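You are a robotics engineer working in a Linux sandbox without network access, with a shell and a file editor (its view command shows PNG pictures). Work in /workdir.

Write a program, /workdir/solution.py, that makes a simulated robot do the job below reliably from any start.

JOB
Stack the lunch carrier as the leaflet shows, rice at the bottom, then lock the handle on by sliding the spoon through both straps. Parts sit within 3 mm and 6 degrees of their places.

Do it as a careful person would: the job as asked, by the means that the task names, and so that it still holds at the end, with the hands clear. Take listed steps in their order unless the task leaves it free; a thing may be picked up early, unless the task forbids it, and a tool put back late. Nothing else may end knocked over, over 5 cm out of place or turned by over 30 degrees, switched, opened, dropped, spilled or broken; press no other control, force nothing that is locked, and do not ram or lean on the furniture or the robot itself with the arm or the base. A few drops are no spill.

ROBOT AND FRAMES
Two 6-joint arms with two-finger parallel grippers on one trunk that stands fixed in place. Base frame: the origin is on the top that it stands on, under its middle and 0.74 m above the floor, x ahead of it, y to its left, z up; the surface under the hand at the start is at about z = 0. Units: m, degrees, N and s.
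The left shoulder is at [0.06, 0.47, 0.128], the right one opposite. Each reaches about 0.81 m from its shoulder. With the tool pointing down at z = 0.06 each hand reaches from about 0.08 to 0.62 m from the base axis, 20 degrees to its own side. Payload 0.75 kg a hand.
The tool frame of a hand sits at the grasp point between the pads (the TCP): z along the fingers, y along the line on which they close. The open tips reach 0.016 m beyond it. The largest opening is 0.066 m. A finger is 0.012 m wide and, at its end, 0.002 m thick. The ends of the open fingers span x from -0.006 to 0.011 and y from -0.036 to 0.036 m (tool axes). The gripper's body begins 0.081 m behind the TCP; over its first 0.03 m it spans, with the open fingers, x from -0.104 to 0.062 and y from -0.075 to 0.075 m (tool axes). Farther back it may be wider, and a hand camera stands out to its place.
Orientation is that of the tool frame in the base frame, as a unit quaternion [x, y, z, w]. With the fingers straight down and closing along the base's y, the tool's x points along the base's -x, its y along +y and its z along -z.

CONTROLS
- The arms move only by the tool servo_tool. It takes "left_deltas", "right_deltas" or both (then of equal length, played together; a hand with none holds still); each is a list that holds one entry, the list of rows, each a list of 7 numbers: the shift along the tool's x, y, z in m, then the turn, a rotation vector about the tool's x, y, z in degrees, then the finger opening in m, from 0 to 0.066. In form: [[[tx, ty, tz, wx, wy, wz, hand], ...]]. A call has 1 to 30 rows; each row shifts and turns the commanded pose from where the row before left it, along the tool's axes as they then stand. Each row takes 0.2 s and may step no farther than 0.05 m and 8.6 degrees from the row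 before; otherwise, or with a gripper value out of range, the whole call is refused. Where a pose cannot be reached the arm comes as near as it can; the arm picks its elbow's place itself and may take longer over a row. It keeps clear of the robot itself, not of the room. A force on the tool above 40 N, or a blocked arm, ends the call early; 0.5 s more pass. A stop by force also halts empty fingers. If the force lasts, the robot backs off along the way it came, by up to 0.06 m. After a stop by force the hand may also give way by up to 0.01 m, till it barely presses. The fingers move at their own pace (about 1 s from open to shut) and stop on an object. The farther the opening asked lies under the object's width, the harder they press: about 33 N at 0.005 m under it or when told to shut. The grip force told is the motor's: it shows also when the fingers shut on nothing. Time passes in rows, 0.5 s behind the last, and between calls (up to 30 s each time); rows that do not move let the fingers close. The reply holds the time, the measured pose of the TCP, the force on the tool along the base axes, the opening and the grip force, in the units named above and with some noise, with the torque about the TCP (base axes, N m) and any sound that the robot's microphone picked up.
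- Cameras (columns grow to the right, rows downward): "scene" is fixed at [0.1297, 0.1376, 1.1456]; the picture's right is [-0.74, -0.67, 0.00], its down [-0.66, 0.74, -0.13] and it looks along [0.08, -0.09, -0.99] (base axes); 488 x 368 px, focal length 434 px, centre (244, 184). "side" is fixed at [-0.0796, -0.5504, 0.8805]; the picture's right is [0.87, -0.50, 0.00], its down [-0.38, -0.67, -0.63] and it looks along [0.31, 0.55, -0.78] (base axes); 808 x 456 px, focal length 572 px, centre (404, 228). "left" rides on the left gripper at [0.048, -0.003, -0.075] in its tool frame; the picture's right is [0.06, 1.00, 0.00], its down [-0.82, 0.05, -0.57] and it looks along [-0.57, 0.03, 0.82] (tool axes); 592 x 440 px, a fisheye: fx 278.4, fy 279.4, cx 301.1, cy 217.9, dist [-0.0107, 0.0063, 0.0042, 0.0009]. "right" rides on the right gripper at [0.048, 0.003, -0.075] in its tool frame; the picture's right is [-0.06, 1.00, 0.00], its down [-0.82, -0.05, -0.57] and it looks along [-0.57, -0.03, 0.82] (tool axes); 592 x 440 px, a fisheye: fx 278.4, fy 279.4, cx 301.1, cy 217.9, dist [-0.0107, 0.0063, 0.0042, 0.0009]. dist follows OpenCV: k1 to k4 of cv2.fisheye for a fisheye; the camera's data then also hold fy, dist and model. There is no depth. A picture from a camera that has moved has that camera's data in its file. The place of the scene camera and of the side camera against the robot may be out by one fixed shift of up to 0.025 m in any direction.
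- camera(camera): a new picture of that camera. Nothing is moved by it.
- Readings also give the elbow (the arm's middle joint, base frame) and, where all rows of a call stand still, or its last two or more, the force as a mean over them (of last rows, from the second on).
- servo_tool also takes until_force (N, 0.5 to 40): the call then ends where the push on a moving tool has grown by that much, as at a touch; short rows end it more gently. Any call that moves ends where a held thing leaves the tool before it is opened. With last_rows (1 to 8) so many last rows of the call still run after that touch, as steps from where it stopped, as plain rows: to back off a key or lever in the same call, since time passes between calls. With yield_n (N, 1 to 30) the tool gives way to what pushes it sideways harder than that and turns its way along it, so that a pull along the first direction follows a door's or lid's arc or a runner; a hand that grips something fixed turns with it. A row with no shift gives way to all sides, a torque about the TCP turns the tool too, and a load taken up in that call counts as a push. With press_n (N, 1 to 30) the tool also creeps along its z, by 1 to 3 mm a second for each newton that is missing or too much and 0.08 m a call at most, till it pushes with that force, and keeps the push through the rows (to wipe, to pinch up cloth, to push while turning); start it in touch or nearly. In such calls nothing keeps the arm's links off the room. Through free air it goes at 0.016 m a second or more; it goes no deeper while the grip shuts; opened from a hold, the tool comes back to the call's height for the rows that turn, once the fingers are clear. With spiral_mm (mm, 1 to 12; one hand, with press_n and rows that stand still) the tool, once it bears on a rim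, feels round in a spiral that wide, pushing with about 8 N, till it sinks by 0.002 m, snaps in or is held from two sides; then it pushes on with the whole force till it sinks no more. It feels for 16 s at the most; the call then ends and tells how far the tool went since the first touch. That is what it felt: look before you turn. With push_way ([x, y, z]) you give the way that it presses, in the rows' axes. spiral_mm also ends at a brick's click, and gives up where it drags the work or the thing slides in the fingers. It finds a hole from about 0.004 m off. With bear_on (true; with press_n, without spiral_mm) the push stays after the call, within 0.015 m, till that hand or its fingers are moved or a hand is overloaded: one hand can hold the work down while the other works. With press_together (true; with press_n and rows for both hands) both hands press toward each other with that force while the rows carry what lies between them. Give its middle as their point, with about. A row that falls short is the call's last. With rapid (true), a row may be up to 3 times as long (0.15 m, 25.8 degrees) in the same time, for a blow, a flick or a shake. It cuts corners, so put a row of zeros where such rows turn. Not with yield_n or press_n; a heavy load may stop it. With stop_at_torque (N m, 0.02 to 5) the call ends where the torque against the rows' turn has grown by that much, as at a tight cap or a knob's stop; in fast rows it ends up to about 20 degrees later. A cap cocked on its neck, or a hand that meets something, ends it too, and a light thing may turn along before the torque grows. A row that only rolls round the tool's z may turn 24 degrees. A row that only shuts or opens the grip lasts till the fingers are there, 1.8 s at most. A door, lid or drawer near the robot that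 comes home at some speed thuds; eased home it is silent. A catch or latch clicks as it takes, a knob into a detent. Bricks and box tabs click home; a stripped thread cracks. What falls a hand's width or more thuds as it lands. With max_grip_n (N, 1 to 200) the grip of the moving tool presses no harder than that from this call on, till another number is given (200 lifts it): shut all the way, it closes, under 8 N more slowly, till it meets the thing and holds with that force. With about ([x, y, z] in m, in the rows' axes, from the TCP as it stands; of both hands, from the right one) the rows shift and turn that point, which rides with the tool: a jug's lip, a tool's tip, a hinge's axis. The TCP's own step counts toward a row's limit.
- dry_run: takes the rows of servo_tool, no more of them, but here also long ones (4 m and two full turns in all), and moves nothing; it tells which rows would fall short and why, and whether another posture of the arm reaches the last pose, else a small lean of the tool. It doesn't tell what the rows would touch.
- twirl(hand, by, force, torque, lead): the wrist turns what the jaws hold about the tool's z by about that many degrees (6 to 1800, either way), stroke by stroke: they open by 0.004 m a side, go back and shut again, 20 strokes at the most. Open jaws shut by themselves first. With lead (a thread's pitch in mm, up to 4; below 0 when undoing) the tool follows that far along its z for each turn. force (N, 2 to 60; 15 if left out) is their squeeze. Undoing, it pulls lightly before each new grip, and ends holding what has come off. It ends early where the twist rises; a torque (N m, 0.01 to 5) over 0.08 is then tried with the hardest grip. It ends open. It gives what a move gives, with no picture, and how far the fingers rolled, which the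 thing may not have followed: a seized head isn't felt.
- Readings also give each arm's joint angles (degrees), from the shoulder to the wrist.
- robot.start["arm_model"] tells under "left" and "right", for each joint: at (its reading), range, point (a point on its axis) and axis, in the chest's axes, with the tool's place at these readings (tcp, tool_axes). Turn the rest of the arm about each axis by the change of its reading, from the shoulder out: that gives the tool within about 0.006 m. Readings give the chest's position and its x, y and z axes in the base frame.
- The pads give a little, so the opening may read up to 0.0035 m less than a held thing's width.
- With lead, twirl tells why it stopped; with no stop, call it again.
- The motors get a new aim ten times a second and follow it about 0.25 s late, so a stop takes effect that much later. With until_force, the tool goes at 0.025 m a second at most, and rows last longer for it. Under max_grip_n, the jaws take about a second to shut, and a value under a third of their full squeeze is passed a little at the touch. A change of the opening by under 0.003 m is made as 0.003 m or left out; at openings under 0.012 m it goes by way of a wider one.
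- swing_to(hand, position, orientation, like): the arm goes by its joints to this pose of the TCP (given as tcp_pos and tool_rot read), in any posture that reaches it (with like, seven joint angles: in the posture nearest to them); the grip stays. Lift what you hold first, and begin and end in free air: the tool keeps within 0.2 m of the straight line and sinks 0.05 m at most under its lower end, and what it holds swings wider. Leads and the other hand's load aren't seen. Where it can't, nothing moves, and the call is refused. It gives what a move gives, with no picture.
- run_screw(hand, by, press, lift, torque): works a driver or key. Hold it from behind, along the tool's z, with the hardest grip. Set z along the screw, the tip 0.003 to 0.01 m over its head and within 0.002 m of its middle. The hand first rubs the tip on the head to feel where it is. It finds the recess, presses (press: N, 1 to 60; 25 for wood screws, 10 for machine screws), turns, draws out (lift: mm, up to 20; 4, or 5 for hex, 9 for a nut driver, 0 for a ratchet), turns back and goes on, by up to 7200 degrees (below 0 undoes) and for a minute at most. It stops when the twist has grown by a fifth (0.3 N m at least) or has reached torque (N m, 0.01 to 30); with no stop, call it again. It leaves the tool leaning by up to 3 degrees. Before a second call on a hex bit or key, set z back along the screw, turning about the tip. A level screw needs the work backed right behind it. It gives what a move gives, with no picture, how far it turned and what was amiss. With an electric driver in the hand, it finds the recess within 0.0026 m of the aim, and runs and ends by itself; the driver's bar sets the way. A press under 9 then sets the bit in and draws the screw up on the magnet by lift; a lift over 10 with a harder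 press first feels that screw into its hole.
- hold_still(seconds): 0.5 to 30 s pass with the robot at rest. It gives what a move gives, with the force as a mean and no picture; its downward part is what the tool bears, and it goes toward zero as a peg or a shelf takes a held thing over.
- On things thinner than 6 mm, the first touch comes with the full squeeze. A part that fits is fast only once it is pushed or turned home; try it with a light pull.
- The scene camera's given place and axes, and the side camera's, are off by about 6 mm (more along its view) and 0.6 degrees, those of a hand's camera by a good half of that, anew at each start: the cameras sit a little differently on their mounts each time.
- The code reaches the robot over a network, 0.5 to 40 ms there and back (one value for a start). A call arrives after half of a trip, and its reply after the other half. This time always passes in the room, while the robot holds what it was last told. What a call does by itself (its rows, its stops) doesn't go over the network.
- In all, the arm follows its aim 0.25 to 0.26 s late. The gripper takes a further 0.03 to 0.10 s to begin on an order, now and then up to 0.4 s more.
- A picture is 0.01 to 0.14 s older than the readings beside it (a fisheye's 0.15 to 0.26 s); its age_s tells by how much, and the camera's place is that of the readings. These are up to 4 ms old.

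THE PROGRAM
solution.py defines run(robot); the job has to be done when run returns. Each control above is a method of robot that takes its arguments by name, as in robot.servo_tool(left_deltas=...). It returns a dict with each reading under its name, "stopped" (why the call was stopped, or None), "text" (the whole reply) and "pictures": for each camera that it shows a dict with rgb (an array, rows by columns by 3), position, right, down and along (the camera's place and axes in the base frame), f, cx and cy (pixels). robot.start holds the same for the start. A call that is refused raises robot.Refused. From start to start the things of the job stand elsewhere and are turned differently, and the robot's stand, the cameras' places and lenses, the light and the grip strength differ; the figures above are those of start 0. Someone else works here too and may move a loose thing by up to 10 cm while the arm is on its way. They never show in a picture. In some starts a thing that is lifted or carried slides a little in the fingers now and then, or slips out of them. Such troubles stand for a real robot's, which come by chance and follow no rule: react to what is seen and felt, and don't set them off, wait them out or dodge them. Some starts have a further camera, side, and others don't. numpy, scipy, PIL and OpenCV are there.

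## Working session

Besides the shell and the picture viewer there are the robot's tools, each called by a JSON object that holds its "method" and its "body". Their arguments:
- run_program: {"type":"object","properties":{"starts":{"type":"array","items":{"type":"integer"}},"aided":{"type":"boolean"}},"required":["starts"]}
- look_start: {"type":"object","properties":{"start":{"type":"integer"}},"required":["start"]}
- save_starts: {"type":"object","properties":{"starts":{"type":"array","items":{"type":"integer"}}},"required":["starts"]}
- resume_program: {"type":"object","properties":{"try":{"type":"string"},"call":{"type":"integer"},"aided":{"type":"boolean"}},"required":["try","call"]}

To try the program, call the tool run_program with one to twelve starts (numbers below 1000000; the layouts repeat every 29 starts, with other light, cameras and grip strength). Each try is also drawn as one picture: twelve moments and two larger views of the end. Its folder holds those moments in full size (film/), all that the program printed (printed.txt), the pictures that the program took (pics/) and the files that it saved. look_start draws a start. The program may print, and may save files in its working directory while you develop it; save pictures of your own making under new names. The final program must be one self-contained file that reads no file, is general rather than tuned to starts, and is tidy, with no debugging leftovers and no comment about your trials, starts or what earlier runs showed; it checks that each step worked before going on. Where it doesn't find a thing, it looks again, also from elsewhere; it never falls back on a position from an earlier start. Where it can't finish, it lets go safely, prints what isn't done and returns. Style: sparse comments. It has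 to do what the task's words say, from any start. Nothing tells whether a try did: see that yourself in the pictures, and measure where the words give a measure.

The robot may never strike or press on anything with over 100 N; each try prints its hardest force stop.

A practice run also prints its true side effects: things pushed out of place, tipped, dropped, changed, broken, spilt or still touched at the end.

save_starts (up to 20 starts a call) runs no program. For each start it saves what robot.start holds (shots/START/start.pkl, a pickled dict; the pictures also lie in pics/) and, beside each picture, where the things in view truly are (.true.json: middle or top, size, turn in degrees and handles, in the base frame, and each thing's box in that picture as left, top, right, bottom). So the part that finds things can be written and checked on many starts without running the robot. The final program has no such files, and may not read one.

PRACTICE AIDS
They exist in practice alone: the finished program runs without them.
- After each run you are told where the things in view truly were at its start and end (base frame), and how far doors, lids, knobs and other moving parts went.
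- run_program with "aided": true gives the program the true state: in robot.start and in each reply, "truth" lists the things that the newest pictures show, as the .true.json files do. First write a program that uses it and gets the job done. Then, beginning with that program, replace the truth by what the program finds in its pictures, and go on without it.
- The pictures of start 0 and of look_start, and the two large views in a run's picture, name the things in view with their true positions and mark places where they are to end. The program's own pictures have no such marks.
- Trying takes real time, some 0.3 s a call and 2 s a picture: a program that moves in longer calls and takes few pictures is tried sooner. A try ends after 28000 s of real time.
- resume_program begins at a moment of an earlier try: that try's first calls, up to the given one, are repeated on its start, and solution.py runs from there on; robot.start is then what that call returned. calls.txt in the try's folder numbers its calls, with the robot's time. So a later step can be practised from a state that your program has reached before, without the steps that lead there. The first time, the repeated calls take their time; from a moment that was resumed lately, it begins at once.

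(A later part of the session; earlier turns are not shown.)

View /workdir/v/m.png

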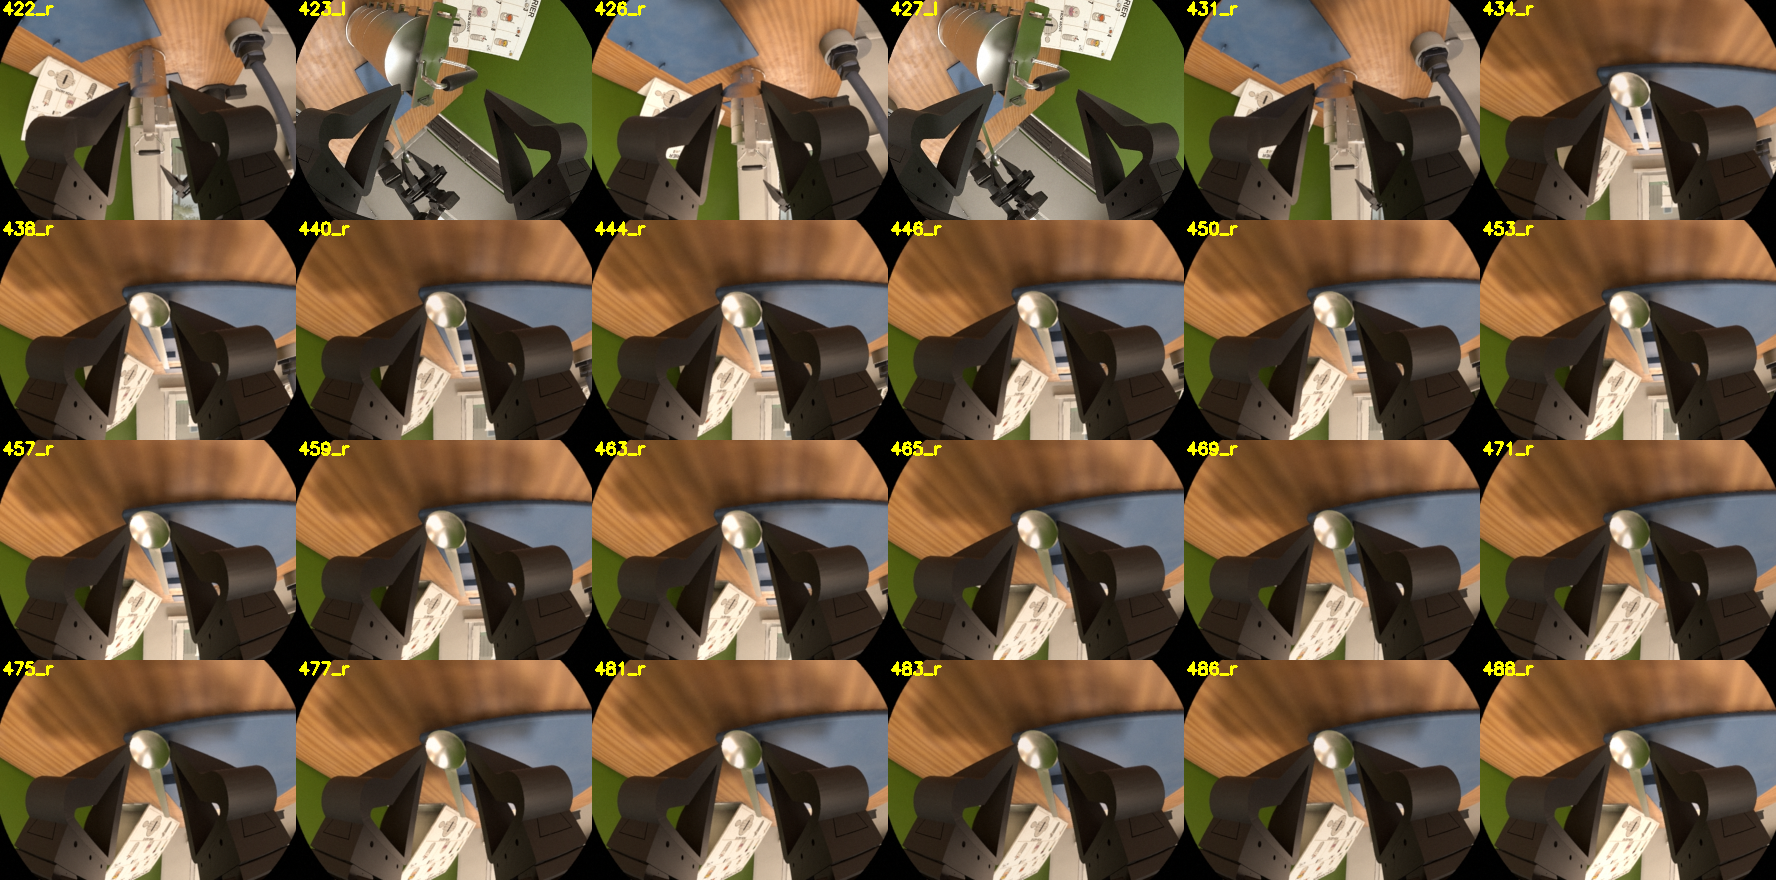

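```bash
cd /workdir; python build.py rec log && cat src/c_vision.py src/g_finder.py
```

```text
1846 lines


def faint(colours):
    """The squared contrast of an edge that is only half believed; less in the shade."""
    return 120 * np.minimum(1, (colours.mean(-1) + 20) / 140) ** 2


def edge_maps(image, clear):
    """For each of 12 directions, how plainly an edge of that direction runs through each pixel."""
    gx, gy = (cv2.Sobel(image, cv2.CV_32F, *d, scale=0.125) for d in ((1, 0), (0, 1)))
    xx, xy, yy = (cv2.GaussianBlur((a * b).sum(2), (0, 0), 0.5) for a, b in ((gx, gx), (gx, gy), (gy, gy)))
    maps, floor = [], faint(cv2.blur(image, (5, 5)))
    for a in np.arange(12) * np.pi / 12:
        across = xx * float(np.cos(a) ** 2) + xy * float(np.sin(2 * a)) + yy * float(np.sin(a) ** 2)
        maps.append(across / (across + 6 * (xx + yy - across) + floor) * clear)
    return (255 * np.array(maps)).astype(np.uint8)


def widened(maps, reach):
    disc = cv2.getStructuringElement(cv2.MORPH_ELLIPSE, (2 * reach + 1,) * 2)
    return np.array([cv2.GaussianBlur(cv2.dilate(m, disc), (0, 0), 0.6 * reach) for m in maps])


def direction_bins(way):
    return np.rint(np.arctan2(way[..., 0], -way[..., 1]) * 12 / np.pi).astype(int) % 12


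class View:
    """One fisheye picture with its pose T, the pixels that are clear and the things that stand in its way."""

    def __init__(self, picture):
        axes = np.array([picture['right'], picture['down'], picture['along']]).T
        self.T = pose(picture['position'], Rotation.from_matrix(axes).as_matrix())
        self.f = np.array([picture['f'], picture['fy']], float)
        self.c = np.array([picture['cx'], picture['cy']], float) - 0.5
        self.k = [*np.array(picture['dist'], float)[::-1], 1.0]
        self.image = cv2.GaussianBlur(np.asarray(picture['rgb'], np.float32)[..., :3], (0, 0), 0.6)
        h, w = self.image.shape[:2]
        self.clear = np.zeros((h, w), np.uint8)
        self.clear[2:-2, 2:-2] = 1
        y, x = np.ogrid[:h, :w]
        self.clear[np.hypot(x - self.c[0], y - self.c[1]) > 1.03 * self.f[0]] = 0
        self.screens, self.balls = [], np.zeros((0, 4))
        self.maps = {}

    def lens(self, X):
        """Pixels of points in the camera's axes."""
        r = np.hypot(X[..., 0], X[..., 1]) + 1e-12
        t = np.minimum(np.arctan2(r, X[..., 2]), 1.5)
        return X[..., :2] * (t * np.polyval(self.k, t * t) / r)[..., None] * self.f + self.c

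    def pixels(self, points):
        return self.lens(carry(inv(self.T), points))

    def index(self, uv):
        h, w = self.clear.shape
        return np.rint(uv[..., 1]).clip(0, h - 1).astype(int), np.rint(uv[..., 0]).clip(0, w - 1).astype(int)

    def sample(self, uv):
        uv = uv.astype(np.float32)
        return cv2.remap(self.image, uv[..., 0], uv[..., 1], cv2.INTER_LINEAR, borderMode=cv2.BORDER_REPLICATE)

    def silhouette(self, shape, T, grow):
        mask = np.zeros_like(self.clear)
        for piece in shape.pieces:
            points = np.linspace(piece.ends[:, 0], piece.ends[:, 1], 8).reshape(-1, 3)
            X = carry(inv(self.T) @ T, points)
            X = X[X[:, 2] > 0]
            if len(X) > 2:
                cv2.fillConvexPoly(mask, cv2.convexHull(np.rint(self.lens(X)).astype(np.int32)), 1)
        return cv2.dilate(mask, np.ones((2 * grow + 1,) * 2, np.uint8)) > 0

    def shows(self, points):
        eye = self.T[:3, 3]
        free = self.clear[self.index(self.pixels(points))] > 0
        free &= ~behind(points, eye, self.balls)
        for shape, T in self.screens:
            near = free & behind(points, eye, np.r_[carry(T, shape.middle), shape.radius][None])
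            if near.any():
                free[near] = ~shape.hides(carry(inv(T), points[near]), carry(inv(T), eye), -3e-4)
        return free

    def outline(self, shape, T, step=4.0):
        """The shape's unhidden edge points, about step pixels apart, in its own frame."""
        rows = shape.outline(carry(inv(T), self.T[:3, 3]), step / self.f[0])
        return rows[self.shows(carry(T, rows[:, :3]))]

    def scores(self, outline, poses, reach):
        """The mean edge response within reach pixels of an outline, for many poses at once."""
        if not self.maps:
            self.maps[0] = edge_maps(self.image, self.clear)
        if reach not in self.maps:
            self.maps[reach] = widened(self.maps[0], reach)
        points, tangents, weights = outline[:, :3], outline[:, 3:6], outline[:, 6]
        seen = inv(self.T) @ poses
        X = points @ seen[:, :3, :3].transpose(0, 2, 1) + seen[:, None, :3, 3]
        uv = self.lens(X)
        way = self.lens(X + 1e-3 * tangents @ seen[:, :3, :3].transpose(0, 2, 1)) - uv
        return self.maps[reach][(direction_bins(way), *self.index(uv))] @ weights / (255 * weights.sum())

    def motion(self, outline, T):
        """An outline's pixels, its directions there, and how fast a nudge of T moves it across itself."""
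        arm, R = outline[:, :3] @ T[:3, :3].T, self.T[:3, :3]
        X = (arm + T[:3, 3] - self.T[:3, 3]) @ R
        uv = self.lens(X)
        slope = np.stack([self.lens(X + 1e-5 * row) - uv for row in R], -1) / 1e-5
        way = unit(np.einsum('nij,nj->ni', slope, outline[:, 3:6] @ T[:3, :3].T))
        push = np.einsum('ni,nij->nj', way[:, ::-1] * (1, -1), slope)
        return uv, way, np.c_[push, np.cross(arm, push)]

    def match(self, uv, way, width):
        """How far across each outline point the nearest edge lies, and how far to trust that."""
        s = np.arange(-np.ceil(2.5 * width + 2), np.ceil(2.5 * width + 2) + 0.1, 0.5)
        line = uv[:, None] + (way[:, ::-1] * (1, -1))[:, None] * s[:, None]
        before, middle, after = (self.sample(line + way[:, None] * k) for k in (-1.3, 0, 1.3))
        profile = (before + middle + after) / 3
        edge = np.linalg.norm(profile[:, 2:] - profile[:, :-2], axis=2)
        skew = np.linalg.norm(after - before, axis=2)[:, 2:-2] / 2.6
        a, b, c = edge[:, :-2], edge[:, 1:-1], edge[:, 2:]
        peak = (b > a) & (b >= c)
        at = s[2:-2] + 0.25 * (a - c) / np.minimum(a + c - 2 * b, -1e-6) * peak
        vote = b * b / (b * b + 6 * skew * skew + faint(profile[:, 2:-2])) * peak * np.exp(-0.5 * (at / width) ** 2)
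        best = vote.argmax(1)[:, None]
        return np.take_along_axis(at, best, 1)[:, 0], vote.max(1) ** 2 / (vote.sum(1) + 1e-6)


def behind(points, eye, balls):
    """Which points have one of the balls (x, y, z, radius) between them and the eye."""
    rays, centres = points - eye, balls[:, :3] - eye
    length = (rays * rays).sum(1)[:, None]
    along = rays @ centres.T
    t = (along / length).clip(0, 1)
    return ((centres * centres).sum(1) - 2 * t * along + t * t * length < balls[:, 3] ** 2).any(1)


class Fit:
    """A pose drawn onto a picture's edges, with its information and the share of its outline that was found."""

    def __init__(self, view, shape, T, prior, stiffness, widths, outline=None):
        self.information, self.share, self.extent = np.zeros((6, 6)), 0.0, 0.0
        self.found, self.shown = np.zeros((2, shape.parts))
        outline = view.outline(shape, T) if outline is None else outline
        if len(outline) >= 8:
            for width in widths:
                uv, way, J = view.motion(outline, T)
                offset, trust = view.match(uv, way, width)
                weight = outline[:, 6] * trust / (1.5 * width) ** 2
                self.information = J.T @ (J * weight[:, None])
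                pull = J.T @ (weight * offset) - stiffness @ gap(T, prior)
                T = nudged(T, np.linalg.solve(self.information + stiffness, pull))
            self.found, self.shown = (np.bincount(outline[:, 7].astype(int), outline[:, 6] * w, shape.parts) for w in (trust, 1))
            self.extent = self.shown.sum()
            self.share = self.found.sum() / self.extent
            self.centre = carry(T, np.average(outline[:, :3], 0, outline[:, 6]))
        self.T, self.shift = T, gap(T, prior)
        self.surprise = self.shift @ stiffness @ self.shift
        self.value = self.share - 0.003 * self.surprise


def scatter(T, steps):
    poses = np.tile(T, (len(steps), 1, 1))
    poses[:, :3, :3] = spin(steps[:, 3:]) @ T[:3, :3]
    poses[:, :3, 3] += steps[:, :3]
    return poses


def locate(view, shape, guess, covariance):
    """The best fit among the poses that a guess and its covariance allow."""
    rng = np.random.default_rng(0)
    stiffness = np.linalg.inv(covariance)
    outline = view.outline(shape, guess)
    if len(outline) < 8:
        return Fit(view, shape, guess, guess, stiffness, (), outline)
    J = view.motion(outline, guess)[2]
    squares, basis = eigh(J.T @ J / len(J), stiffness)
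    travel = np.sqrt(squares.clip(1e-6))
    starts = [guess]
    if travel.max() > 1.2:
        coarse = rng.permutation(outline)[:130]
        reaches = (4, 2, 2, 1) if travel.max() > 5 else (2, 1)
        count = int(np.clip(20 * np.prod(np.maximum(1, 3 * travel / reaches[0])), 100, 4000))
        steps = rng.normal(size=(count, 6)) * 1.2 * (travel > 0.5)
        for reach in reaches:
            value = view.scores(coarse, scatter(guess, steps @ basis.T), reach) - 0.003 * (steps ** 2).sum(1)
            best, rest = [], steps[np.argsort(-value)]
            while len(rest) and len(best) < 14:
                best.append(rest[0])
                rest = rest[np.linalg.norm((rest - rest[0]) * travel, axis=1) > reach]
            jitter = rng.normal(size=(len(best), 40, 6)) * np.minimum(0.6, 0.5 * reach / travel)
            jitter[:, 0] = 0
            steps = (np.array(best)[:, None] + jitter).reshape(-1, 6)
        starts += [nudged(guess, basis @ b) for b in best[:5]]
    fit = max((Fit(view, shape, T, guess, stiffness, (1.5, 1.5, 1.2, 1, 1, 0.8), outline) for T in starts), key=lambda f: f.value)
    return Fit(view, shape, fit.T, guess, stiffness, (1, 0.8, 0.8, 0.8))


def sweep(views, shape, rest, count):
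    """Likely poses of a shape that lies flat at height rest, anywhere on the table that the views leave open."""
    cell, pad = 0.002, 110
    xs, ys = np.arange(0.02, 0.64, cell), np.arange(-0.56, 0.72, cell)
    grid = np.stack([*np.meshgrid(xs, ys), np.full((len(ys), len(xs)), rest + shape.level)], -1)
    maps, clear = np.zeros((12, len(ys), len(xs)), np.float32), np.zeros((len(ys), len(xs)), np.float32)
    for view in views:
        uv, steep = view.pixels(grid), -unit(grid - view.T[:3, 3])[..., 2]
        weight = (view.open[view.index(uv)] * (steep > 0.5) * steep ** 2).astype(np.float32)
        maps += widened(edge_maps(view.sample(uv), cv2.erode(np.float32(weight > 0), None)), 1) * weight
        clear += weight
    if not clear.any():
        return []
    rows, columns = (np.flatnonzero(clear.any(axis)) for axis in (1, 0))
    window = np.s_[rows[0]:rows[-1] + 1, columns[0]:columns[-1] + 1]
    maps = np.pad((maps / 255 / np.maximum(clear, 0.25))[(slice(None), *window)], ((0, 0), (pad, pad), (pad, pad)))
    grid, clear = grid[window], np.pad(clear[window] > 0, pad)
    h, w = grid.shape[:2]

    edges = shape.outline(EZ * 10, 2e-4)
    edges = edges[(np.abs(edges[:, 2] - shape.level) < 0.004) & (np.abs(edges[:, 5]) < 0.5)]
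    edges = edges[np.searchsorted(np.cumsum(edges[:, 6]), (np.arange(90) + 0.5) / 90 * edges[:, 6].sum())]
    parts = [edges[chosen] for chosen in (edges[:, 7] == 0, edges[:, 7] > 0) if chosen.sum() > 10]
    round_ = np.ptp(np.hypot(edges[:, 0], edges[:, 1])) < 0.01
    best, best_yaw = np.zeros((h, w), np.float32), np.zeros((h, w))
    for yaw in [0] if round_ else np.arange(0, shape.period, 0.2 / shape.radius):
        R = turned(EZ, yaw)
        total = np.ones((h, w), np.float32)
        for part in parts:
            hits, seen = np.zeros((h, w), np.float32), np.zeros((h, w), np.uint8)
            offsets = np.rint(carry(R, part[:, :3])[:, :2] / cell).astype(int) + pad
            for (j, i), k in zip(offsets, direction_bins(carry(R, part[:, 3:6]))):
                hits += maps[k, i:i + h, j:j + w]
                seen += clear[i:i + h, j:j + w]
            total *= (hits / np.maximum(seen, np.float32(0.75 * len(part)))) ** (1 / len(parts))
        best_yaw[total > best] = yaw
        best = np.maximum(best, total)

    found = []
    while len(found) < count and best.max() > 0.2:
        i, j = np.unravel_index(best.argmax(), best.shape)
        best[max(0, i - 8):i + 9, max(0, j - 8):j + 9] = 0
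        T = flat(*grid[i, j, :2], rest, best_yaw[i, j])
        found.append(best_turn(views, shape, T) if round_ and shape.period else T)
    return found


def best_turn(views, shape, T):
    """T, turned about its axis to where the lugs or straps are seen."""
    poses = [T @ turned(EZ, yaw) for yaw in range(0, 180, 3)]
    sticking_out = Shape([p for p in shape.pieces if p.part > 0])
    found, shown = np.zeros((2, len(poses)))
    for view in views:
        for i, P in enumerate(poses if view.shows(carry(T, shape.balls[:, :3])).mean() > 0.2 else []):
            outline = view.outline(sticking_out, P, 5.0)
            outline = outline[~shape.pieces[0].hides(outline[:, :3], carry(inv(P), view.T[:3, 3]), 0.001)]
            if len(outline):
                found[i] += view.scores(outline, P[None], 1)[0] * outline[:, 6].sum()
                shown[i] += outline[:, 6].sum()
    return poses[int(np.argmax(found / (shown + 12)))]


LYING = np.r_[0.003, 0.003, 0.004, 3 * DEG, 3 * DEG, 2 * DEG]
NEW = np.r_[0.03, 0.03, 0.004, 3 * DEG, 3 * DEG, 10 * DEG]
STANDING = np.r_[0.03, 0.03, 0.0003, 0.1 * DEG, 0.1 * DEG, 10 * DEG]
UPRIGHT = np.minimum(STANDING, 2 * LYING)
RESTS = {POT: (0.008,), TIER: (0.008, 0), FRAME: (0,), BOARD: (0,),
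         LID: (0.008, 0), HANDLE: (0.008, 0), SPOON: (0.019, 0.009, 0.001)}
# The leaflet's order from the bottom up, with each food's hue, saturation and brightness, and how much these vary.
FOODS = {'rice': ((47, 0.1, 222), (45, 0.055, 40)),
         'sambar': ((18, 0.63, 200), (5, 0.14, 45)),
         'kootu': ((48, 0.55, 205), (6, 0.12, 40)),
         'beans': ((97, 0.4, 135), (14, 0.13, 40)),
         'beetroot': ((343, 0.45, 92), (9, 0.13, 35))}
SHAPES = {**dict.fromkeys(FOODS, TIER), 'frame': FRAME, 'handle': HANDLE, 'lid': LID, 'spoon': SPOON,
          'board': BOARD, 'other board': BOARD}


class Finder:
    """Finds things in a set of pictures."""

    def __init__(self, world, views):
        self.world, self.views = world, views

    def recall(self):
        """Each view in turn, with its arm as it stood then."""
        readings = [arm.reading for arm in self.world.arms]
        for view in self.views:
            view.arm.stands_at(view.reading)
            view.T = view.arm.camera.pose()
            yield view
        for arm, reading in zip(self.world.arms, readings):
            arm.stands_at(reading)

    def prepare(self, view, thing):
        self.world.screen(view, thing)
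        view.open = view.clear > 0
        for shape, T in view.screens:
            view.open &= ~view.silhouette(shape, T, 2)

    def judge(self, views, shape, T):
        """How well the worst part of a shape shows near a pose, and the pose as the best view has it."""
        sigma = np.minimum(LYING, STANDING * 3) if shape in (FRAME, BOARD) else LYING
        views = sorted(views, key=lambda view: -view.outline(shape, T, 12.0)[:, 6].sum())[:4]
        fits = [locate(view, shape, T, np.diag(sigma ** 2)) for view in views]
        found, shown = np.sum([(fit.found, fit.shown) for fit in fits], 0)
        shares = found / (shown + 6)
        return (shares.min() + shares.mean()) / 2, max(fits, key=lambda fit: fit.found.sum()).T

    def candidates(self, views, shape, name):
        known = [t for t in self.world.things if t.name != name and (t.shape is BOARD) == (shape is BOARD)]
        for rest in RESTS[shape]:
            for T in sweep(views, shape, rest, 6):
                if all(np.hypot(*gap(t.pose(), T)[:2]) > (0.2 if shape is BOARD else 0.03) for t in known):
                    yield T

    def search(self, name):
        """Looks for a thing all over the table and, if it is there, tells the filter."""
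        shape, thing = SHAPES[name], self.world.named(name)
        for view in self.recall():
            self.prepare(view, thing)
        poses = [T for T in self.candidates(self.views, shape, name) if shape is not TIER or food_in(self.views, T) == name]
        judged = [self.judge(self.views, shape, T) for T in poses]
        proof, T = max(judged, key=lambda pair: pair[0], default=(0, None))
        note('search', name, sorted(round(float(j[0]), 2) for j in judged)[::-1][:3])
        if proof < 0.3:
            return None
        T, sigma = (levelled(T), STANDING) if shape in (FRAME, BOARD) else (levelled(T, T[2, 3]) if shape is SPOON else T, NEW)
        thing = thing or self.world.add(name, shape, T, sigma)
        thing.put(None, T, np.minimum(sigma, 1.5 * LYING))
        for view in self.recall():
            self.world.see(view, thing)
        return thing

    def find_pots(self):
        """Finds the pots with coloured food, which set the arms right, and then their lugs."""
        world = self.world
        for view in self.recall():
            for pot in sorted(world.things, key=lambda pot: -len(view.outline(POT, pot.pose(), 12.0))):
                world.see(view, pot, 0.4)
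            self.prepare(view, None)
            fits = [locate(view, POT, T, np.diag(LYING ** 2)) for T in self.candidates([view], POT, None)]
            for fit in sorted(fits, key=lambda fit: -fit.value):
                if fit.value > 0.5 and fit.extent > 90 and food_in([view], fit.T) not in (None, 'rice'):
                    world.see(view, world.add('pot', POT, flat(*fit.T[:2, 3], 0.008), NEW))
                    view.T = view.arm.camera.pose()
        for tier in list(world.things):
            for view in self.recall():
                world.screen(view, tier)
            food = food_in(self.views, tier.pose())
            if food in (None, 'rice') or world.named(food):
                world.things.remove(tier)
                continue
            tier.name, tier.shape, tier.local = food, TIER, best_turn(self.views, TIER, tier.pose())
            for view in self.recall():
                world.see(view, tier)


def food_in(views, T):
    """The name of the food in a tier at this pose as the steepest views show it, or None."""
    points = carry(T, mm(lathe((8, 30), (16, 30), (24, 30), (30, 30), n=16)))
    colours = np.vstack([view.sample(view.pixels(points)[None])[0] for view in views])
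    steep = np.hstack([unit(view.T[:3, 3] - points)[:, 2] * view.shows(points) for view in views])
    colours = colours[steep > max(0.62, np.sort(steep)[-30] - 0.1)]
    if len(colours) < 20:
        return None
    hsv = cv2.cvtColor(np.float32([[np.percentile(colours, 25, 0)]]), cv2.COLOR_RGB2HSV)[0, 0]
    unlike = {name: np.linalg.norm(np.r_[wrap(hsv[0] - usual[0]), hsv[1:] - usual[1:]] / sigma)
              for name, (usual, sigma) in FOODS.items()}
    name = min(unlike, key=unlike.get)
    return name if unlike[name] < 5 else None
```

{"method": "run_program", "body": {"starts": [2937,2942,2935,2921], "aided": true}}

```text
start 2937: the program ran to its end; ended at 920 s after 524 calls; force stops 0; side effects: none; picture: runs/027_start2937/film.png
truly, at the start (base frame, m): carrier frame middle [0.323, 0.069, 0.124], turned 83.0 degrees; rice tier middle [0.427, 0.243, 0.031], turned 27.0 degrees; sambar tier middle [0.239, -0.097, 0.031], turned -11.0 degrees; kootu tier middle [0.256, 0.48, 0.031], turned -150.0 degrees; beans tier middle [0.216, 0.279, 0.031], turned -173.0 degrees; beetroot tier middle [0.48, 0.42, 0.03], turned 117.0 degrees; carrier lid middle [0.246, -0.256, 0.02], turned 126.0 degrees; carrier handle middle [0.385, -0.115, 0.037], turned -90.0 degrees; locking spoon middle [0.453, -0.223, 0.019], turned -90.0 degrees; draining board middle [0.345, -0.185, 0.01], turned -90.0 degrees; lunch carrier leaflet middle [0.633, 0.083, 0.133], turned -91.0 degrees; draining board middle [0.338, 0.345, 0.004], turned -90.0 degrees
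truly, at the end (base frame, m): carrier frame middle [0.282, 0.053, 0.124], turned 65.0 degrees; rice tier middle [0.282, 0.052, 0.027], turned -115.0 degrees; sambar tier middle [0.282, 0.051, 0.067], turned 65.0 degrees; kootu tier middle [0.283, 0.052, 0.107], turned 65.0 degrees; beans tier middle [0.283, 0.051, 0.147], turned 65.0 degrees; beetroot tier middle [0.282, 0.052, 0.187], turned 65.0 degrees; carrier lid middle [0.282, 0.053, 0.216], turned 87.0 degrees; carrier handle middle [0.282, 0.052, 0.258], turned -115.0 degrees; locking spoon middle [0.274, 0.031, 0.231], turned -115.0 degrees; draining board middle [0.338, 0.345, 0.004], turned -90.0 degrees; draining board middle [0.345, -0.185, 0.01], turned -90.0 degrees; lunch carrier leaflet middle [0.633, 0.083, 0.133], turned -91.0 degrees
the carrier is stacked and locked

start 2942: the program ran to its end; ended at 816 s after 465 calls; force stops 0; side effects: none; picture: runs/027_start2942/film.png
truly, at the start (base frame, m): carrier frame middle [0.31, 0.08, 0.124], turned -90.0 degrees; rice tier middle [0.43, 0.263, 0.031], turned -36.0 degrees; sambar tier middle [0.204, -0.075, 0.03], turned 36.0 degrees; kootu tier middle [0.292, 0.469, 0.031], turned 171.0 degrees; beans tier middle [0.26, 0.228, 0.031], turned -87.0 degrees; beetroot tier middle [0.489, 0.433, 0.029], turned 79.0 degrees; carrier lid middle [0.261, -0.296, 0.02], turned 123.0 degrees; carrier handle middle [0.385, -0.115, 0.037], turned -90.0 degrees; locking spoon middle [0.453, -0.223, 0.019], turned -90.0 degrees; draining board middle [0.345, -0.185, 0.01], turned -90.0 degrees; lunch carrier leaflet middle [0.633, 0.083, 0.133], turned -89.0 degrees; draining board middle [0.345, 0.345, 0.004], turned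 -90.0 degrees
truly, at the end (base frame, m): carrier frame middle [0.282, 0.052, 0.124], turned -112.0 degrees; rice tier middle [0.283, 0.052, 0.027], turned 67.0 degrees; sambar tier middle [0.282, 0.051, 0.067], turned 68.0 degrees; kootu tier middle [0.283, 0.05, 0.107], turned -113.0 degrees; beans tier middle [0.283, 0.05, 0.147], turned 68.0 degrees; beetroot tier middle [0.283, 0.051, 0.187], turned 67.0 degrees; carrier lid middle [0.282, 0.052, 0.216], turned 25.0 degrees; carrier handle middle [0.282, 0.052, 0.258], turned -113.0 degrees; locking spoon middle [0.274, 0.031, 0.231], turned -112.0 degrees; draining board middle [0.345, 0.345, 0.004], turned -90.0 degrees; draining board middle [0.351, -0.184, 0.01], turned -89.0 degrees; spice box lid middle [0.4, -0.38, -0.142], turned -90.0 degrees; short divider middle [0.262, -0.38, -0.163], turned -90.0 degrees; short divider middle [0.227, -0.38, -0.163], turned -90.0 degrees; draining board middle [0.35, -0.38, -0.176], turned -90.0 degrees; short divider middle [0.192, -0.38, -0.163], turned -90.0 degrees
a pose is out of the right arm's reach
the carrier is stacked and locked

start 2935: the program ran to its end; ended at 882 s after 493 calls; force stops 0; side effects: none; picture: runs/027_start2935/film.png
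truly, at the start (base frame, m): carrier frame middle [0.31, 0.08, 0.124], turned -90.0 degrees; rice tier middle [0.421, 0.28, 0.031], turned -97.0 degrees; sambar tier middle [0.232, -0.139, 0.031], turned -172.0 degrees; kootu tier middle [0.239, 0.486, 0.031], turned 148.0 degrees; beans tier middle [0.287, 0.284, 0.031], turned 70.0 degrees; beetroot tier middle [0.45, 0.462, 0.031], turned 19.0 degrees; carrier lid middle [0.322, -0.334, 0.02], turned 78.0 degrees; carrier handle middle [0.417, -0.051, 0.037], turned -177.0 degrees; locking spoon middle [0.456, -0.234, 0.019], turned -89.0 degrees; draining board middle [0.347, -0.199, 0.01], turned -89.0 degrees; lunch carrier leaflet middle [0.636, 0.146, 0.133], turned -88.0 degrees; draining board middle [0.359, 0.368, 0.004], turned -97.0 degrees
truly, at the end (base frame, m): carrier frame middle [0.279, 0.042, 0.124], turned -114.0 degrees; rice tier middle [0.28, 0.041, 0.027], turned 67.0 degrees; sambar tier middle [0.279, 0.04, 0.067], turned -114.0 degrees; kootu tier middle [0.278, 0.041, 0.107], turned -114.0 degrees; beans tier middle [0.279, 0.041, 0.147], turned -114.0 degrees; beetroot tier middle [0.278, 0.041, 0.187], turned -114.0 degrees; carrier lid middle [0.279, 0.04, 0.216], turned 41.0 degrees; carrier handle middle [0.279, 0.042, 0.258], turned -114.0 degrees; locking spoon middle [0.269, 0.02, 0.231], turned -113.0 degrees; draining board middle [0.359, 0.368, 0.004], turned -97.0 degrees; draining board middle [0.347, -0.199, 0.01], turned -89.0 degrees; lunch carrier leaflet middle [0.636, 0.146, 0.133], turned -88.0 degrees
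the sambar is not where it was
the carrier is stacked and locked

start 2921: the program ran to its end; ended at 1095 s after 683 calls; force stops 0; side effects: none; picture: runs/027_start2921/film.png
truly, at the start (base frame, m): carrier frame middle [0.377, 0.071, 0.124], turned -6.0 degrees; rice tier middle [0.426, 0.285, 0.031], turned 179.0 degrees; sambar tier middle [0.202, -0.068, 0.03], turned -30.0 degrees; kootu tier middle [0.225, 0.423, 0.031], turned -67.0 degrees; beans tier middle [0.198, 0.202, 0.029], turned -153.0 degrees; beetroot tier middle [0.407, 0.504, 0.029], turned 56.0 degrees; carrier lid middle [0.332, -0.351, 0.019], turned -23.0 degrees; carrier handle middle [0.385, -0.115, 0.037], turned -90.0 degrees; locking spoon middle [0.453, -0.223, 0.019], turned -90.0 degrees; lunch carrier leaflet middle [0.621, 0.117, 0.133], turned -91.0 degrees; draining board middle [0.349, 0.342, 0.004], turned -92.0 degrees; draining board middle [0.345, -0.185, 0.01], turned -90.0 degrees
truly, at the end (base frame, m): carrier frame middle [0.279, 0.046, 0.124], turned 66.0 degrees; rice tier middle [0.279, 0.046, 0.027], turned 66.0 degrees; sambar tier middle [0.279, 0.046, 0.067], turned -114.0 degrees; kootu tier middle [0.279, 0.045, 0.107], turned 66.0 degrees; beans tier middle [0.279, 0.045, 0.147], turned -114.0 degrees; beetroot tier middle [0.28, 0.046, 0.187], turned 66.0 degrees; carrier lid middle [0.279, 0.046, 0.216], turned 58.0 degrees; carrier handle middle [0.279, 0.047, 0.258], turned -113.0 degrees; locking spoon middle [0.269, 0.026, 0.231], turned -113.0 degrees; draining board middle [0.349, 0.342, 0.004], turned -92.0 degrees; draining board middle [0.345, -0.185, 0.01], turned -90.0 degrees; lunch carrier leaflet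 middle [0.621, 0.117, 0.133], turned -91.0 degrees
the spoon does not sit in its place
the carrier is stacked and locked
```

```bash
cd /workdir && python - <<'EOF'
import glob,cv2,numpy as np
f=sorted(glob.glob('/workdir/runs/026_start2937/pics/*_right.png'))[1:13]
ims=[]
for p in f:
    im=cv2.resize(cv2.imread(p),(444,330)); cv2.putText(im,p.split('/')[-1][:5],(2,14),0,.55,(0,255,255),2); ims.append(im)
cv2.imwrite('/workdir/v/m.png',np.vstack([np.hstack(ims[i:i+4]) for i in range(0,12,4)]))
EOF
cat sv.py; sed -n '1,/take rice/p' runs/027_start2937/log.txt | grep -v "pot \|board\|kootu\|beet\|beans" | cut -c1-200 | head -70; sed -n '/take rice/,$p' runs/027_start2937/log.txt | grep "r#.*frame" | head -8
```

```text
"""replay the survey of a run from its pictures"""
from dev import *
import dev, os
def pic(f):
    p=json.load(open(f[:-3]+'json')); p['rgb']=cv2.imread(f)[...,::-1]; return p
BASE=pickle.load(open('shots/0/start.pkl','rb'))
class Pics:
    def __init__(s,d):
        s.files=sorted(f for f in glob.glob(f'runs/{d}/pics/*.png') if '/000_' not in f); n=int(d.split('start')[1])
        s.start=pickle.load(open(f'shots/{n}/start.pkl','rb')); s.truth={}
        for f in glob.glob(f'shots/{n}/pics/*.true.json'):
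            j=json.load(open(f))
            for t in (j if isinstance(j,list) else j['things']): s.truth[t['name']]=t
    def camera(s,camera):
        s.f=s.files.pop(0); return {'pictures':{camera:pic(s.f)}}
def world(d):
    j=Job(Pics(d))
    for a in j.arms: a.asked=OPEN
    return j
def nextview(j):
    v=j.picture(j.left if 'left' in j.robot.files[0] else j.right); v.f_=j.robot.f.split('/')[-1][:5]; return v
def loud(*a):
    if a[0]=='see':
        v,t,f=a[1:]
        if t.name!='fingers' and f.extent>=25: print(f"  {getattr(v,'f_','')} {t.name} s{f.share:.2f} e{f.extent:.0f} u{f.surprise:.0f} d{np.linalg.norm(f.shift[:3])*1000:.1f} at {f.T[:3,3].round(3)}")
    else: print(*a)
def report(j):
    s=''
    for t in j.things:
        u=[x for k,x in j.robot.truth.items() if t.name in k and 'board' not in k and 'spice' not in k]
        if u: s+=f" {t.name[:4]} {np.linalg.norm(t.pose()[:2,3]-u[0]['centre'][:2])*1000:.0f}"+(f"/{abs(wrap(yaw_of(t.pose())-u[0]['yaw'],t.shape.period)):.0f}" if t.shape.period else '')
    return s
if __name__=='__main__':
    dev.note=loud; j=world(sys.argv[1]); F=Finder(j,[nextview(j) for _ in range(8)]); F.find_pots(); print(report(j))
  l#20 sambar s0.00 e0 u0 d0.0/0.0
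  l#20 sambar s0.62 e135 u0 d1.4/1.0
  l#20 sambar s0.00 e0 u0 d0.0/0.0
  l#20 sambar s0.89 e7 u0 d0.7/0.1
  r#20 sambar s0.63 e202 u1 d0.7/0.4
  r#20 sambar s0.62 e166 u1 d1.0/0.3
  r#20 sambar s0.58 e201 u0 d0.2/0.1
  r#20 sambar s0.48 e114 u0 d0.5/0.1
[20 34s] search frame [0.56,0.19,0.16]
  l#20 frame s0.68 e111 u0 d2.3/0.2
  l#20 frame s0.61 e310 u2 d3.2/0.4
  l#20 frame s0.66 e227 u1 d1.5/0.2
  l#20 frame s0.61 e200 u0 d0.6/0.2
  r#20 frame s0.55 e157 u2 d2.1/0.6
  r#20 frame s0.60 e217 u4 d1.5/0.5
  r#20 frame s0.60 e178 u0 d0.5/0.1
  r#20 frame s0.59 e157 u1 d0.8/0.1
[20 34s] search rice [0.51,0.5,0.2]
  l#20 rice s0.59 e182 u0 d0.4/0.5
  l#20 rice s0.49 e197 u1 d2.0/0.9
  l#20 rice s0.61 e123 u1 d1.1/0.6
  l#20 rice s0.55 e169 u0 d0.5/0.3
  r#20 rice s0.00 e0 u0 d0.0/0.0
  r#20 rice s0.63 e17 u0 d0.9/0.1
  r#20 rice s0.00 e0 u0 d0.0/0.0
  r#20 rice s0.55 e22 u0 d0.5/0.0
[20 34s] search handle [0.67,0.66,0.49]
  l#20 handle s0.71 e36 u0 d2.4/0.4
  l#20 handle s0.40 e19 u1 d2.6/0.9
  l#20 handle s0.65 e36 u0 d0.9/0.3
  l#20 handle s0.00 e0 u0 d0.0/0.0
  r#20 handle s0.60 e128 u1 d2.8/0.6
  r#20 handle s0.76 e145 u1 d1.4/0.3
  r#20 handle s0.58 e127 u0 d1.5/0.2
  r#20 handle s0.76 e132 u1 d0.9/0.2
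[20 34s] search lid [0.48,0.46,0.15]
  l#20 lid s0.00 e0 u0 d0.0/0.0
  l#20 lid s0.76 e47 u1 d1.3/2.4
  l#20 lid s0.00 e0 u0 d0.0/0.0
  l#20 lid s0.00 e0 u0 d0.0/0.0
  r#20 lid s0.79 e91 u1 d0.9/1.0
  r#20 lid s0.86 e26 u1 d2.2/0.2
  r#20 lid s0.76 e77 u0 d0.5/0.4
  r#20 lid s0.89 e52 u0 d1.0/0.1
[20 34s] search spoon [0.54,0.53,0.46]
  l#20 spoon s0.00 e0 u0 d0.0/0.0
  l#20 spoon s0.56 e6 u0 d0.3/0.2
  l#20 spoon s0.00 e0 u0 d0.0/0.0
  l#20 spoon s0.00 e0 u0 d0.0/0.0
  r#20 spoon s0.64 e76 u0 d0.4/0.6
  r#20 spoon s0.62 e125 u0 d1.1/0.4
  r#20 spoon s0.63 e115 u0 d0.1/0.2
  r#20 spoon s0.73 e131 u0 d0.7/0.4
[20 34s] surveyed
  l#22 frame s0.67 e599 u3 d1.6/0.5
[23 71s] take frame left q [-50.  16.  69.  -3.  96. -42.]
  l#26 frame s0.56 e402 u5 d2.1/0.5
  l#29 frame s0.60 e452 u2 d0.6/0.2
[32 88s] gripped 0.0027
  l#40 frame s0.61 e412 u2 d2.1/0.4
  l#42 frame s0.61 e517 u1 d1.2/0.4
[43 111s] take rice left q [-34.  28.  82.  -4.  70. 121.]
  r#55 frame s0.53 e601 u8 d4.5/0.4
  r#61 frame s0.53 e602 u1 d0.6/0.2
  r#65 frame s0.53 e602 u1 d0.3/0.1
  r#68 frame s0.56 e551 u1 d0.3/0.2
  r#72 frame s0.56 e551 u1 d0.3/0.2
  r#76 frame s0.54 e529 u1 d0.3/0.1
  r#81 frame s0.53 e523 u1 d0.2/0.1
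  r#85 frame s0.48 e510 u2 d0.6/0.2
```

View /workdir/v/m.png

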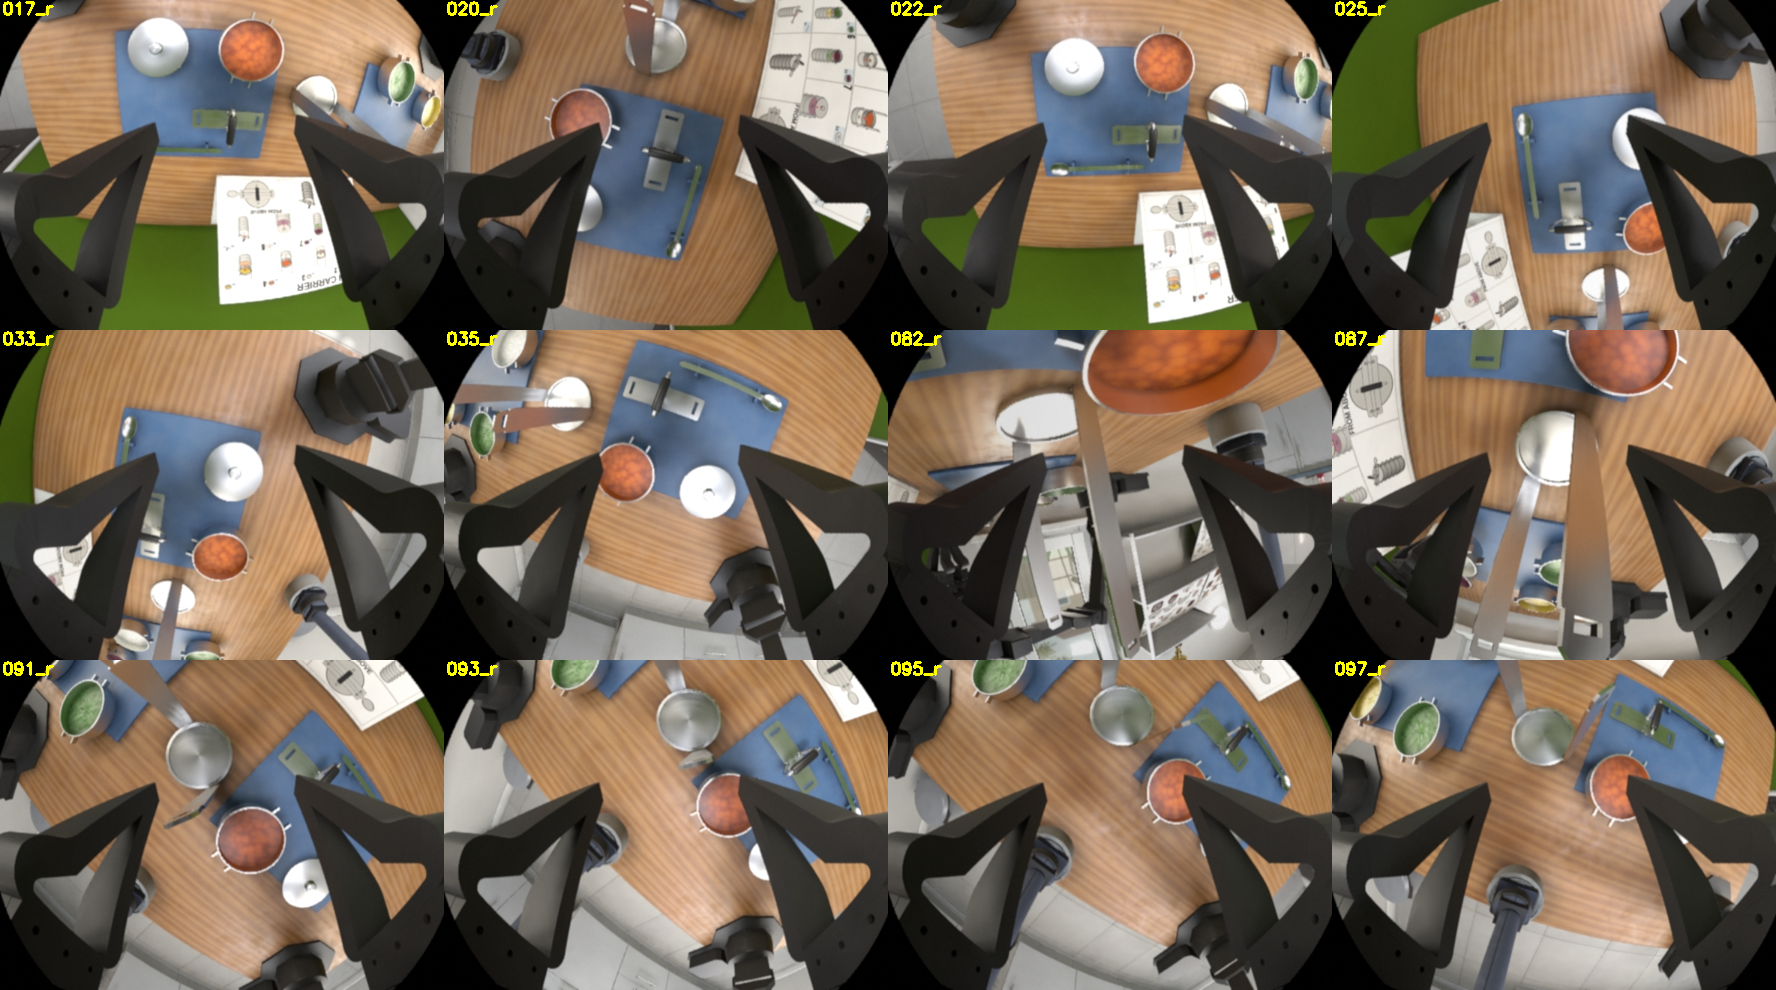

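{"method": "save_starts", "body": {"starts": [2937,2942]}}

```text
shots/2937: start.pkl, pics/000_scene.true.json, pics/000_right.true.json, pics/000_left.true.json, pics/000_side.true.json
shots/2942: start.pkl, pics/000_scene.true.json, pics/000_right.true.json, pics/000_left.true.json, pics/000_side.true.json
```

```bash
cd /workdir && export OMP_NUM_THREADS=1 OPENBLAS_NUM_THREADS=1 && python sv.py 026_start2937 2>&1 | tail -60; cat src/d_belief.py
```

```text
  007_l pot s0.78 e139 u1 d7.8 at [0.211 0.269 0.016]
  007_l pot s0.55 e146 u8 d17.4 at [0.48  0.417 0.006]
  010_l pot s0.80 e141 u2 d4.0 at [0.218 0.279 0.009]
  010_l pot s0.52 e72 u1 d1.2 at [0.484 0.42  0.01 ]
  010_l pot s0.76 e140 u0 d3.2 at [0.261 0.484 0.007]
  010_l pot s0.64 e90 u0 d3.4 at [ 0.236 -0.098  0.007]
  012_l pot s0.59 e116 u0 d2.0 at [0.263 0.485 0.008]
  012_l pot s0.61 e117 u1 d0.6 at [0.481 0.421 0.009]
  012_l pot s0.69 e104 u2 d1.2 at [0.221 0.28  0.009]
  015_l pot s0.66 e128 u1 d1.7 at [0.26  0.484 0.008]
  015_l pot s0.60 e68 u0 d0.3 at [0.479 0.422 0.009]
  015_l pot s0.75 e87 u0 d0.4 at [0.219 0.28  0.009]
  017_r pot s0.47 e36 u13 d91.9 at [ 0.204  0.452 -0.059]
  017_r pot s0.05 e89 u0 d1.7 at [0.215 0.278 0.009]
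  017_r pot s0.07 e140 u1 d10.4 at [ 0.247 -0.106  0.01 ]
  020_r pot s0.17 e89 u18 d40.4 at [ 0.23  -0.064  0.008]
  020_r pot s0.60 e90 u4 d10.7 at [ 0.225 -0.049  0.019]
  022_r pot s0.05 e85 u1 d5.9 at [0.22  0.281 0.01 ]
  022_r pot s0.48 e118 u22 d16.3 at [ 0.255 -0.05   0.017]
  022_r pot s0.06 e104 u2 d13.9 at [ 0.244 -0.115  0.008]
  022_r pot s0.37 e41 u0 d3.0 at [0.258 0.474 0.006]
  022_r pot s0.13 e30 u0 d4.6 at [0.474 0.417 0.008]
  025_r pot s0.08 e74 u1 d7.2 at [0.215 0.271 0.002]
  025_r pot s0.50 e61 u2 d6.1 at [ 0.253 -0.051  0.014]
  025_r pot s0.05 e31 u1 d11.5 at [ 0.243 -0.107  0.008]
  007_l beans s0.77 e192 u0 d0.8 at [0.215 0.274 0.009]
  010_l beans s0.76 e203 u0 d0.8 at [0.214 0.274 0.009]
  012_l beans s0.68 e148 u1 d1.3 at [0.213 0.274 0.01 ]
  015_l beans s0.70 e127 u1 d1.3 at [0.214 0.276 0.009]
  017_r beans s0.09 e132 u5 d12.0 at [0.206 0.267 0.004]
  022_r beans s0.08 e124 u0 d2.1 at [0.212 0.275 0.011]
  025_r beans s0.11 e117 u0 d3.0 at [0.215 0.274 0.007]
  007_l beetroot s0.51 e208 u0 d0.8 at [0.476 0.413 0.008]
  010_l beetroot s0.51 e96 u0 d0.5 at [0.476 0.413 0.007]
  012_l beetroot s0.55 e161 u1 d1.7 at [0.474 0.413 0.006]
  015_l beetroot s0.55 e96 u0 d0.8 at [0.476 0.414 0.008]
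  022_r beetroot s0.11 e36 u0 d2.5 at [0.476 0.411 0.007]
  007_l kootu s0.69 e121 u0 d0.7 at [0.256 0.477 0.007]
  010_l kootu s0.74 e196 u0 d0.6 at [0.256 0.477 0.007]
  012_l kootu s0.58 e177 u0 d1.4 at [0.255 0.478 0.007]
  015_l kootu s0.64 e190 u0 d1.0 at [0.256 0.478 0.007]
  017_r kootu s0.34 e102 u1 d4.6 at [0.257 0.477 0.003]
  022_r kootu s0.29 e53 u0 d3.1 at [0.257 0.48  0.009]
  010_l sambar s0.37 e146 u15 d27.4 at [ 0.238 -0.071  0.031]
  017_r sambar s0.38 e202 u6 d4.5 at [ 0.25  -0.057  0.023]
  020_r sambar s0.48 e147 u7 d3.5 at [ 0.249 -0.062  0.021]
  022_r sambar s0.31 e196 u1 d1.7 at [ 0.251 -0.06   0.023]
  025_r sambar s0.43 e107 u2 d3.4 at [ 0.252 -0.059  0.023]
 bean 3/1 beet 7/1 koot 4/1 samb 38/0


class Belief:
    """One Kalman filter over the arms' errors, the cameras' mounts and the poses of all things."""

    def __init__(self):
        self.P = np.zeros((0, 0))
        self.members = []

    def join(self, member, sigma):
        self.P = block_diag(self.P, np.diag(sigma ** 2))
        self.members.append(member)
        return slice(len(self.P) - len(sigma), len(self.P))

    def fade(self, block, keep):
        self.P[block] *= keep
        self.P[:, block] *= keep

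    def update(self, H, information, pull):
        gain = self.P @ H.T @ np.linalg.inv(np.eye(6) + information @ H @ self.P @ H.T)
        self.P -= gain @ information @ H @ self.P
        self.P = (self.P + self.P.T) / 2
        step = gain @ pull
        for member in self.members:
            member.correct(step[member.block])


class Node:
    """A pose that rides on a parent, or stands in the base frame."""

    def __init__(self, belief, parent, local, sigma, shape=None, name=''):
        self.belief, self.parent, self.local, self.shape, self.name = belief, parent, local, shape, name
        self.block = belief.join(self, sigma)

    def pose(self):
        return self.parent.pose() @ self.local if self.parent else self.local

    def slopes(self, point):
        """How the filter's entries nudge this pose, about a point."""
        H = self.parent.slopes(point) if self.parent else np.zeros((6, len(self.belief.P)))
        R = self.parent.pose()[:3, :3] if self.parent else np.eye(3)
        H[:, self.block] = lever(point - self.pose()[:3, 3]) @ block_diag(R, R)
        return H

    def correct(self, step):
        self.local = nudged(self.local, step)

    def put(self, parent, T, sigma):
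        self.parent, self.local = parent, inv(parent.pose()) @ T if parent else T
        self.belief.fade(self.block, 0.0)
        self.loosen(sigma)

    def loosen(self, sigma, about=None):
        """Allows for a nudge that was not seen, about the node's origin or a point in its own frame."""
        L = np.eye(6) if about is None else lever(-self.local[:3, :3] @ about)
        if self.shape is SPOON:
            # It lies level and keeps its roll between flat pads, which pictures tell poorly.
            L[:, 3:] -= np.outer(L[:, 3:] @ self.local[:3, 0], self.local[:3, 0])
        self.belief.P[self.block, self.block] += L @ np.diag(sigma ** 2) @ L.T
```

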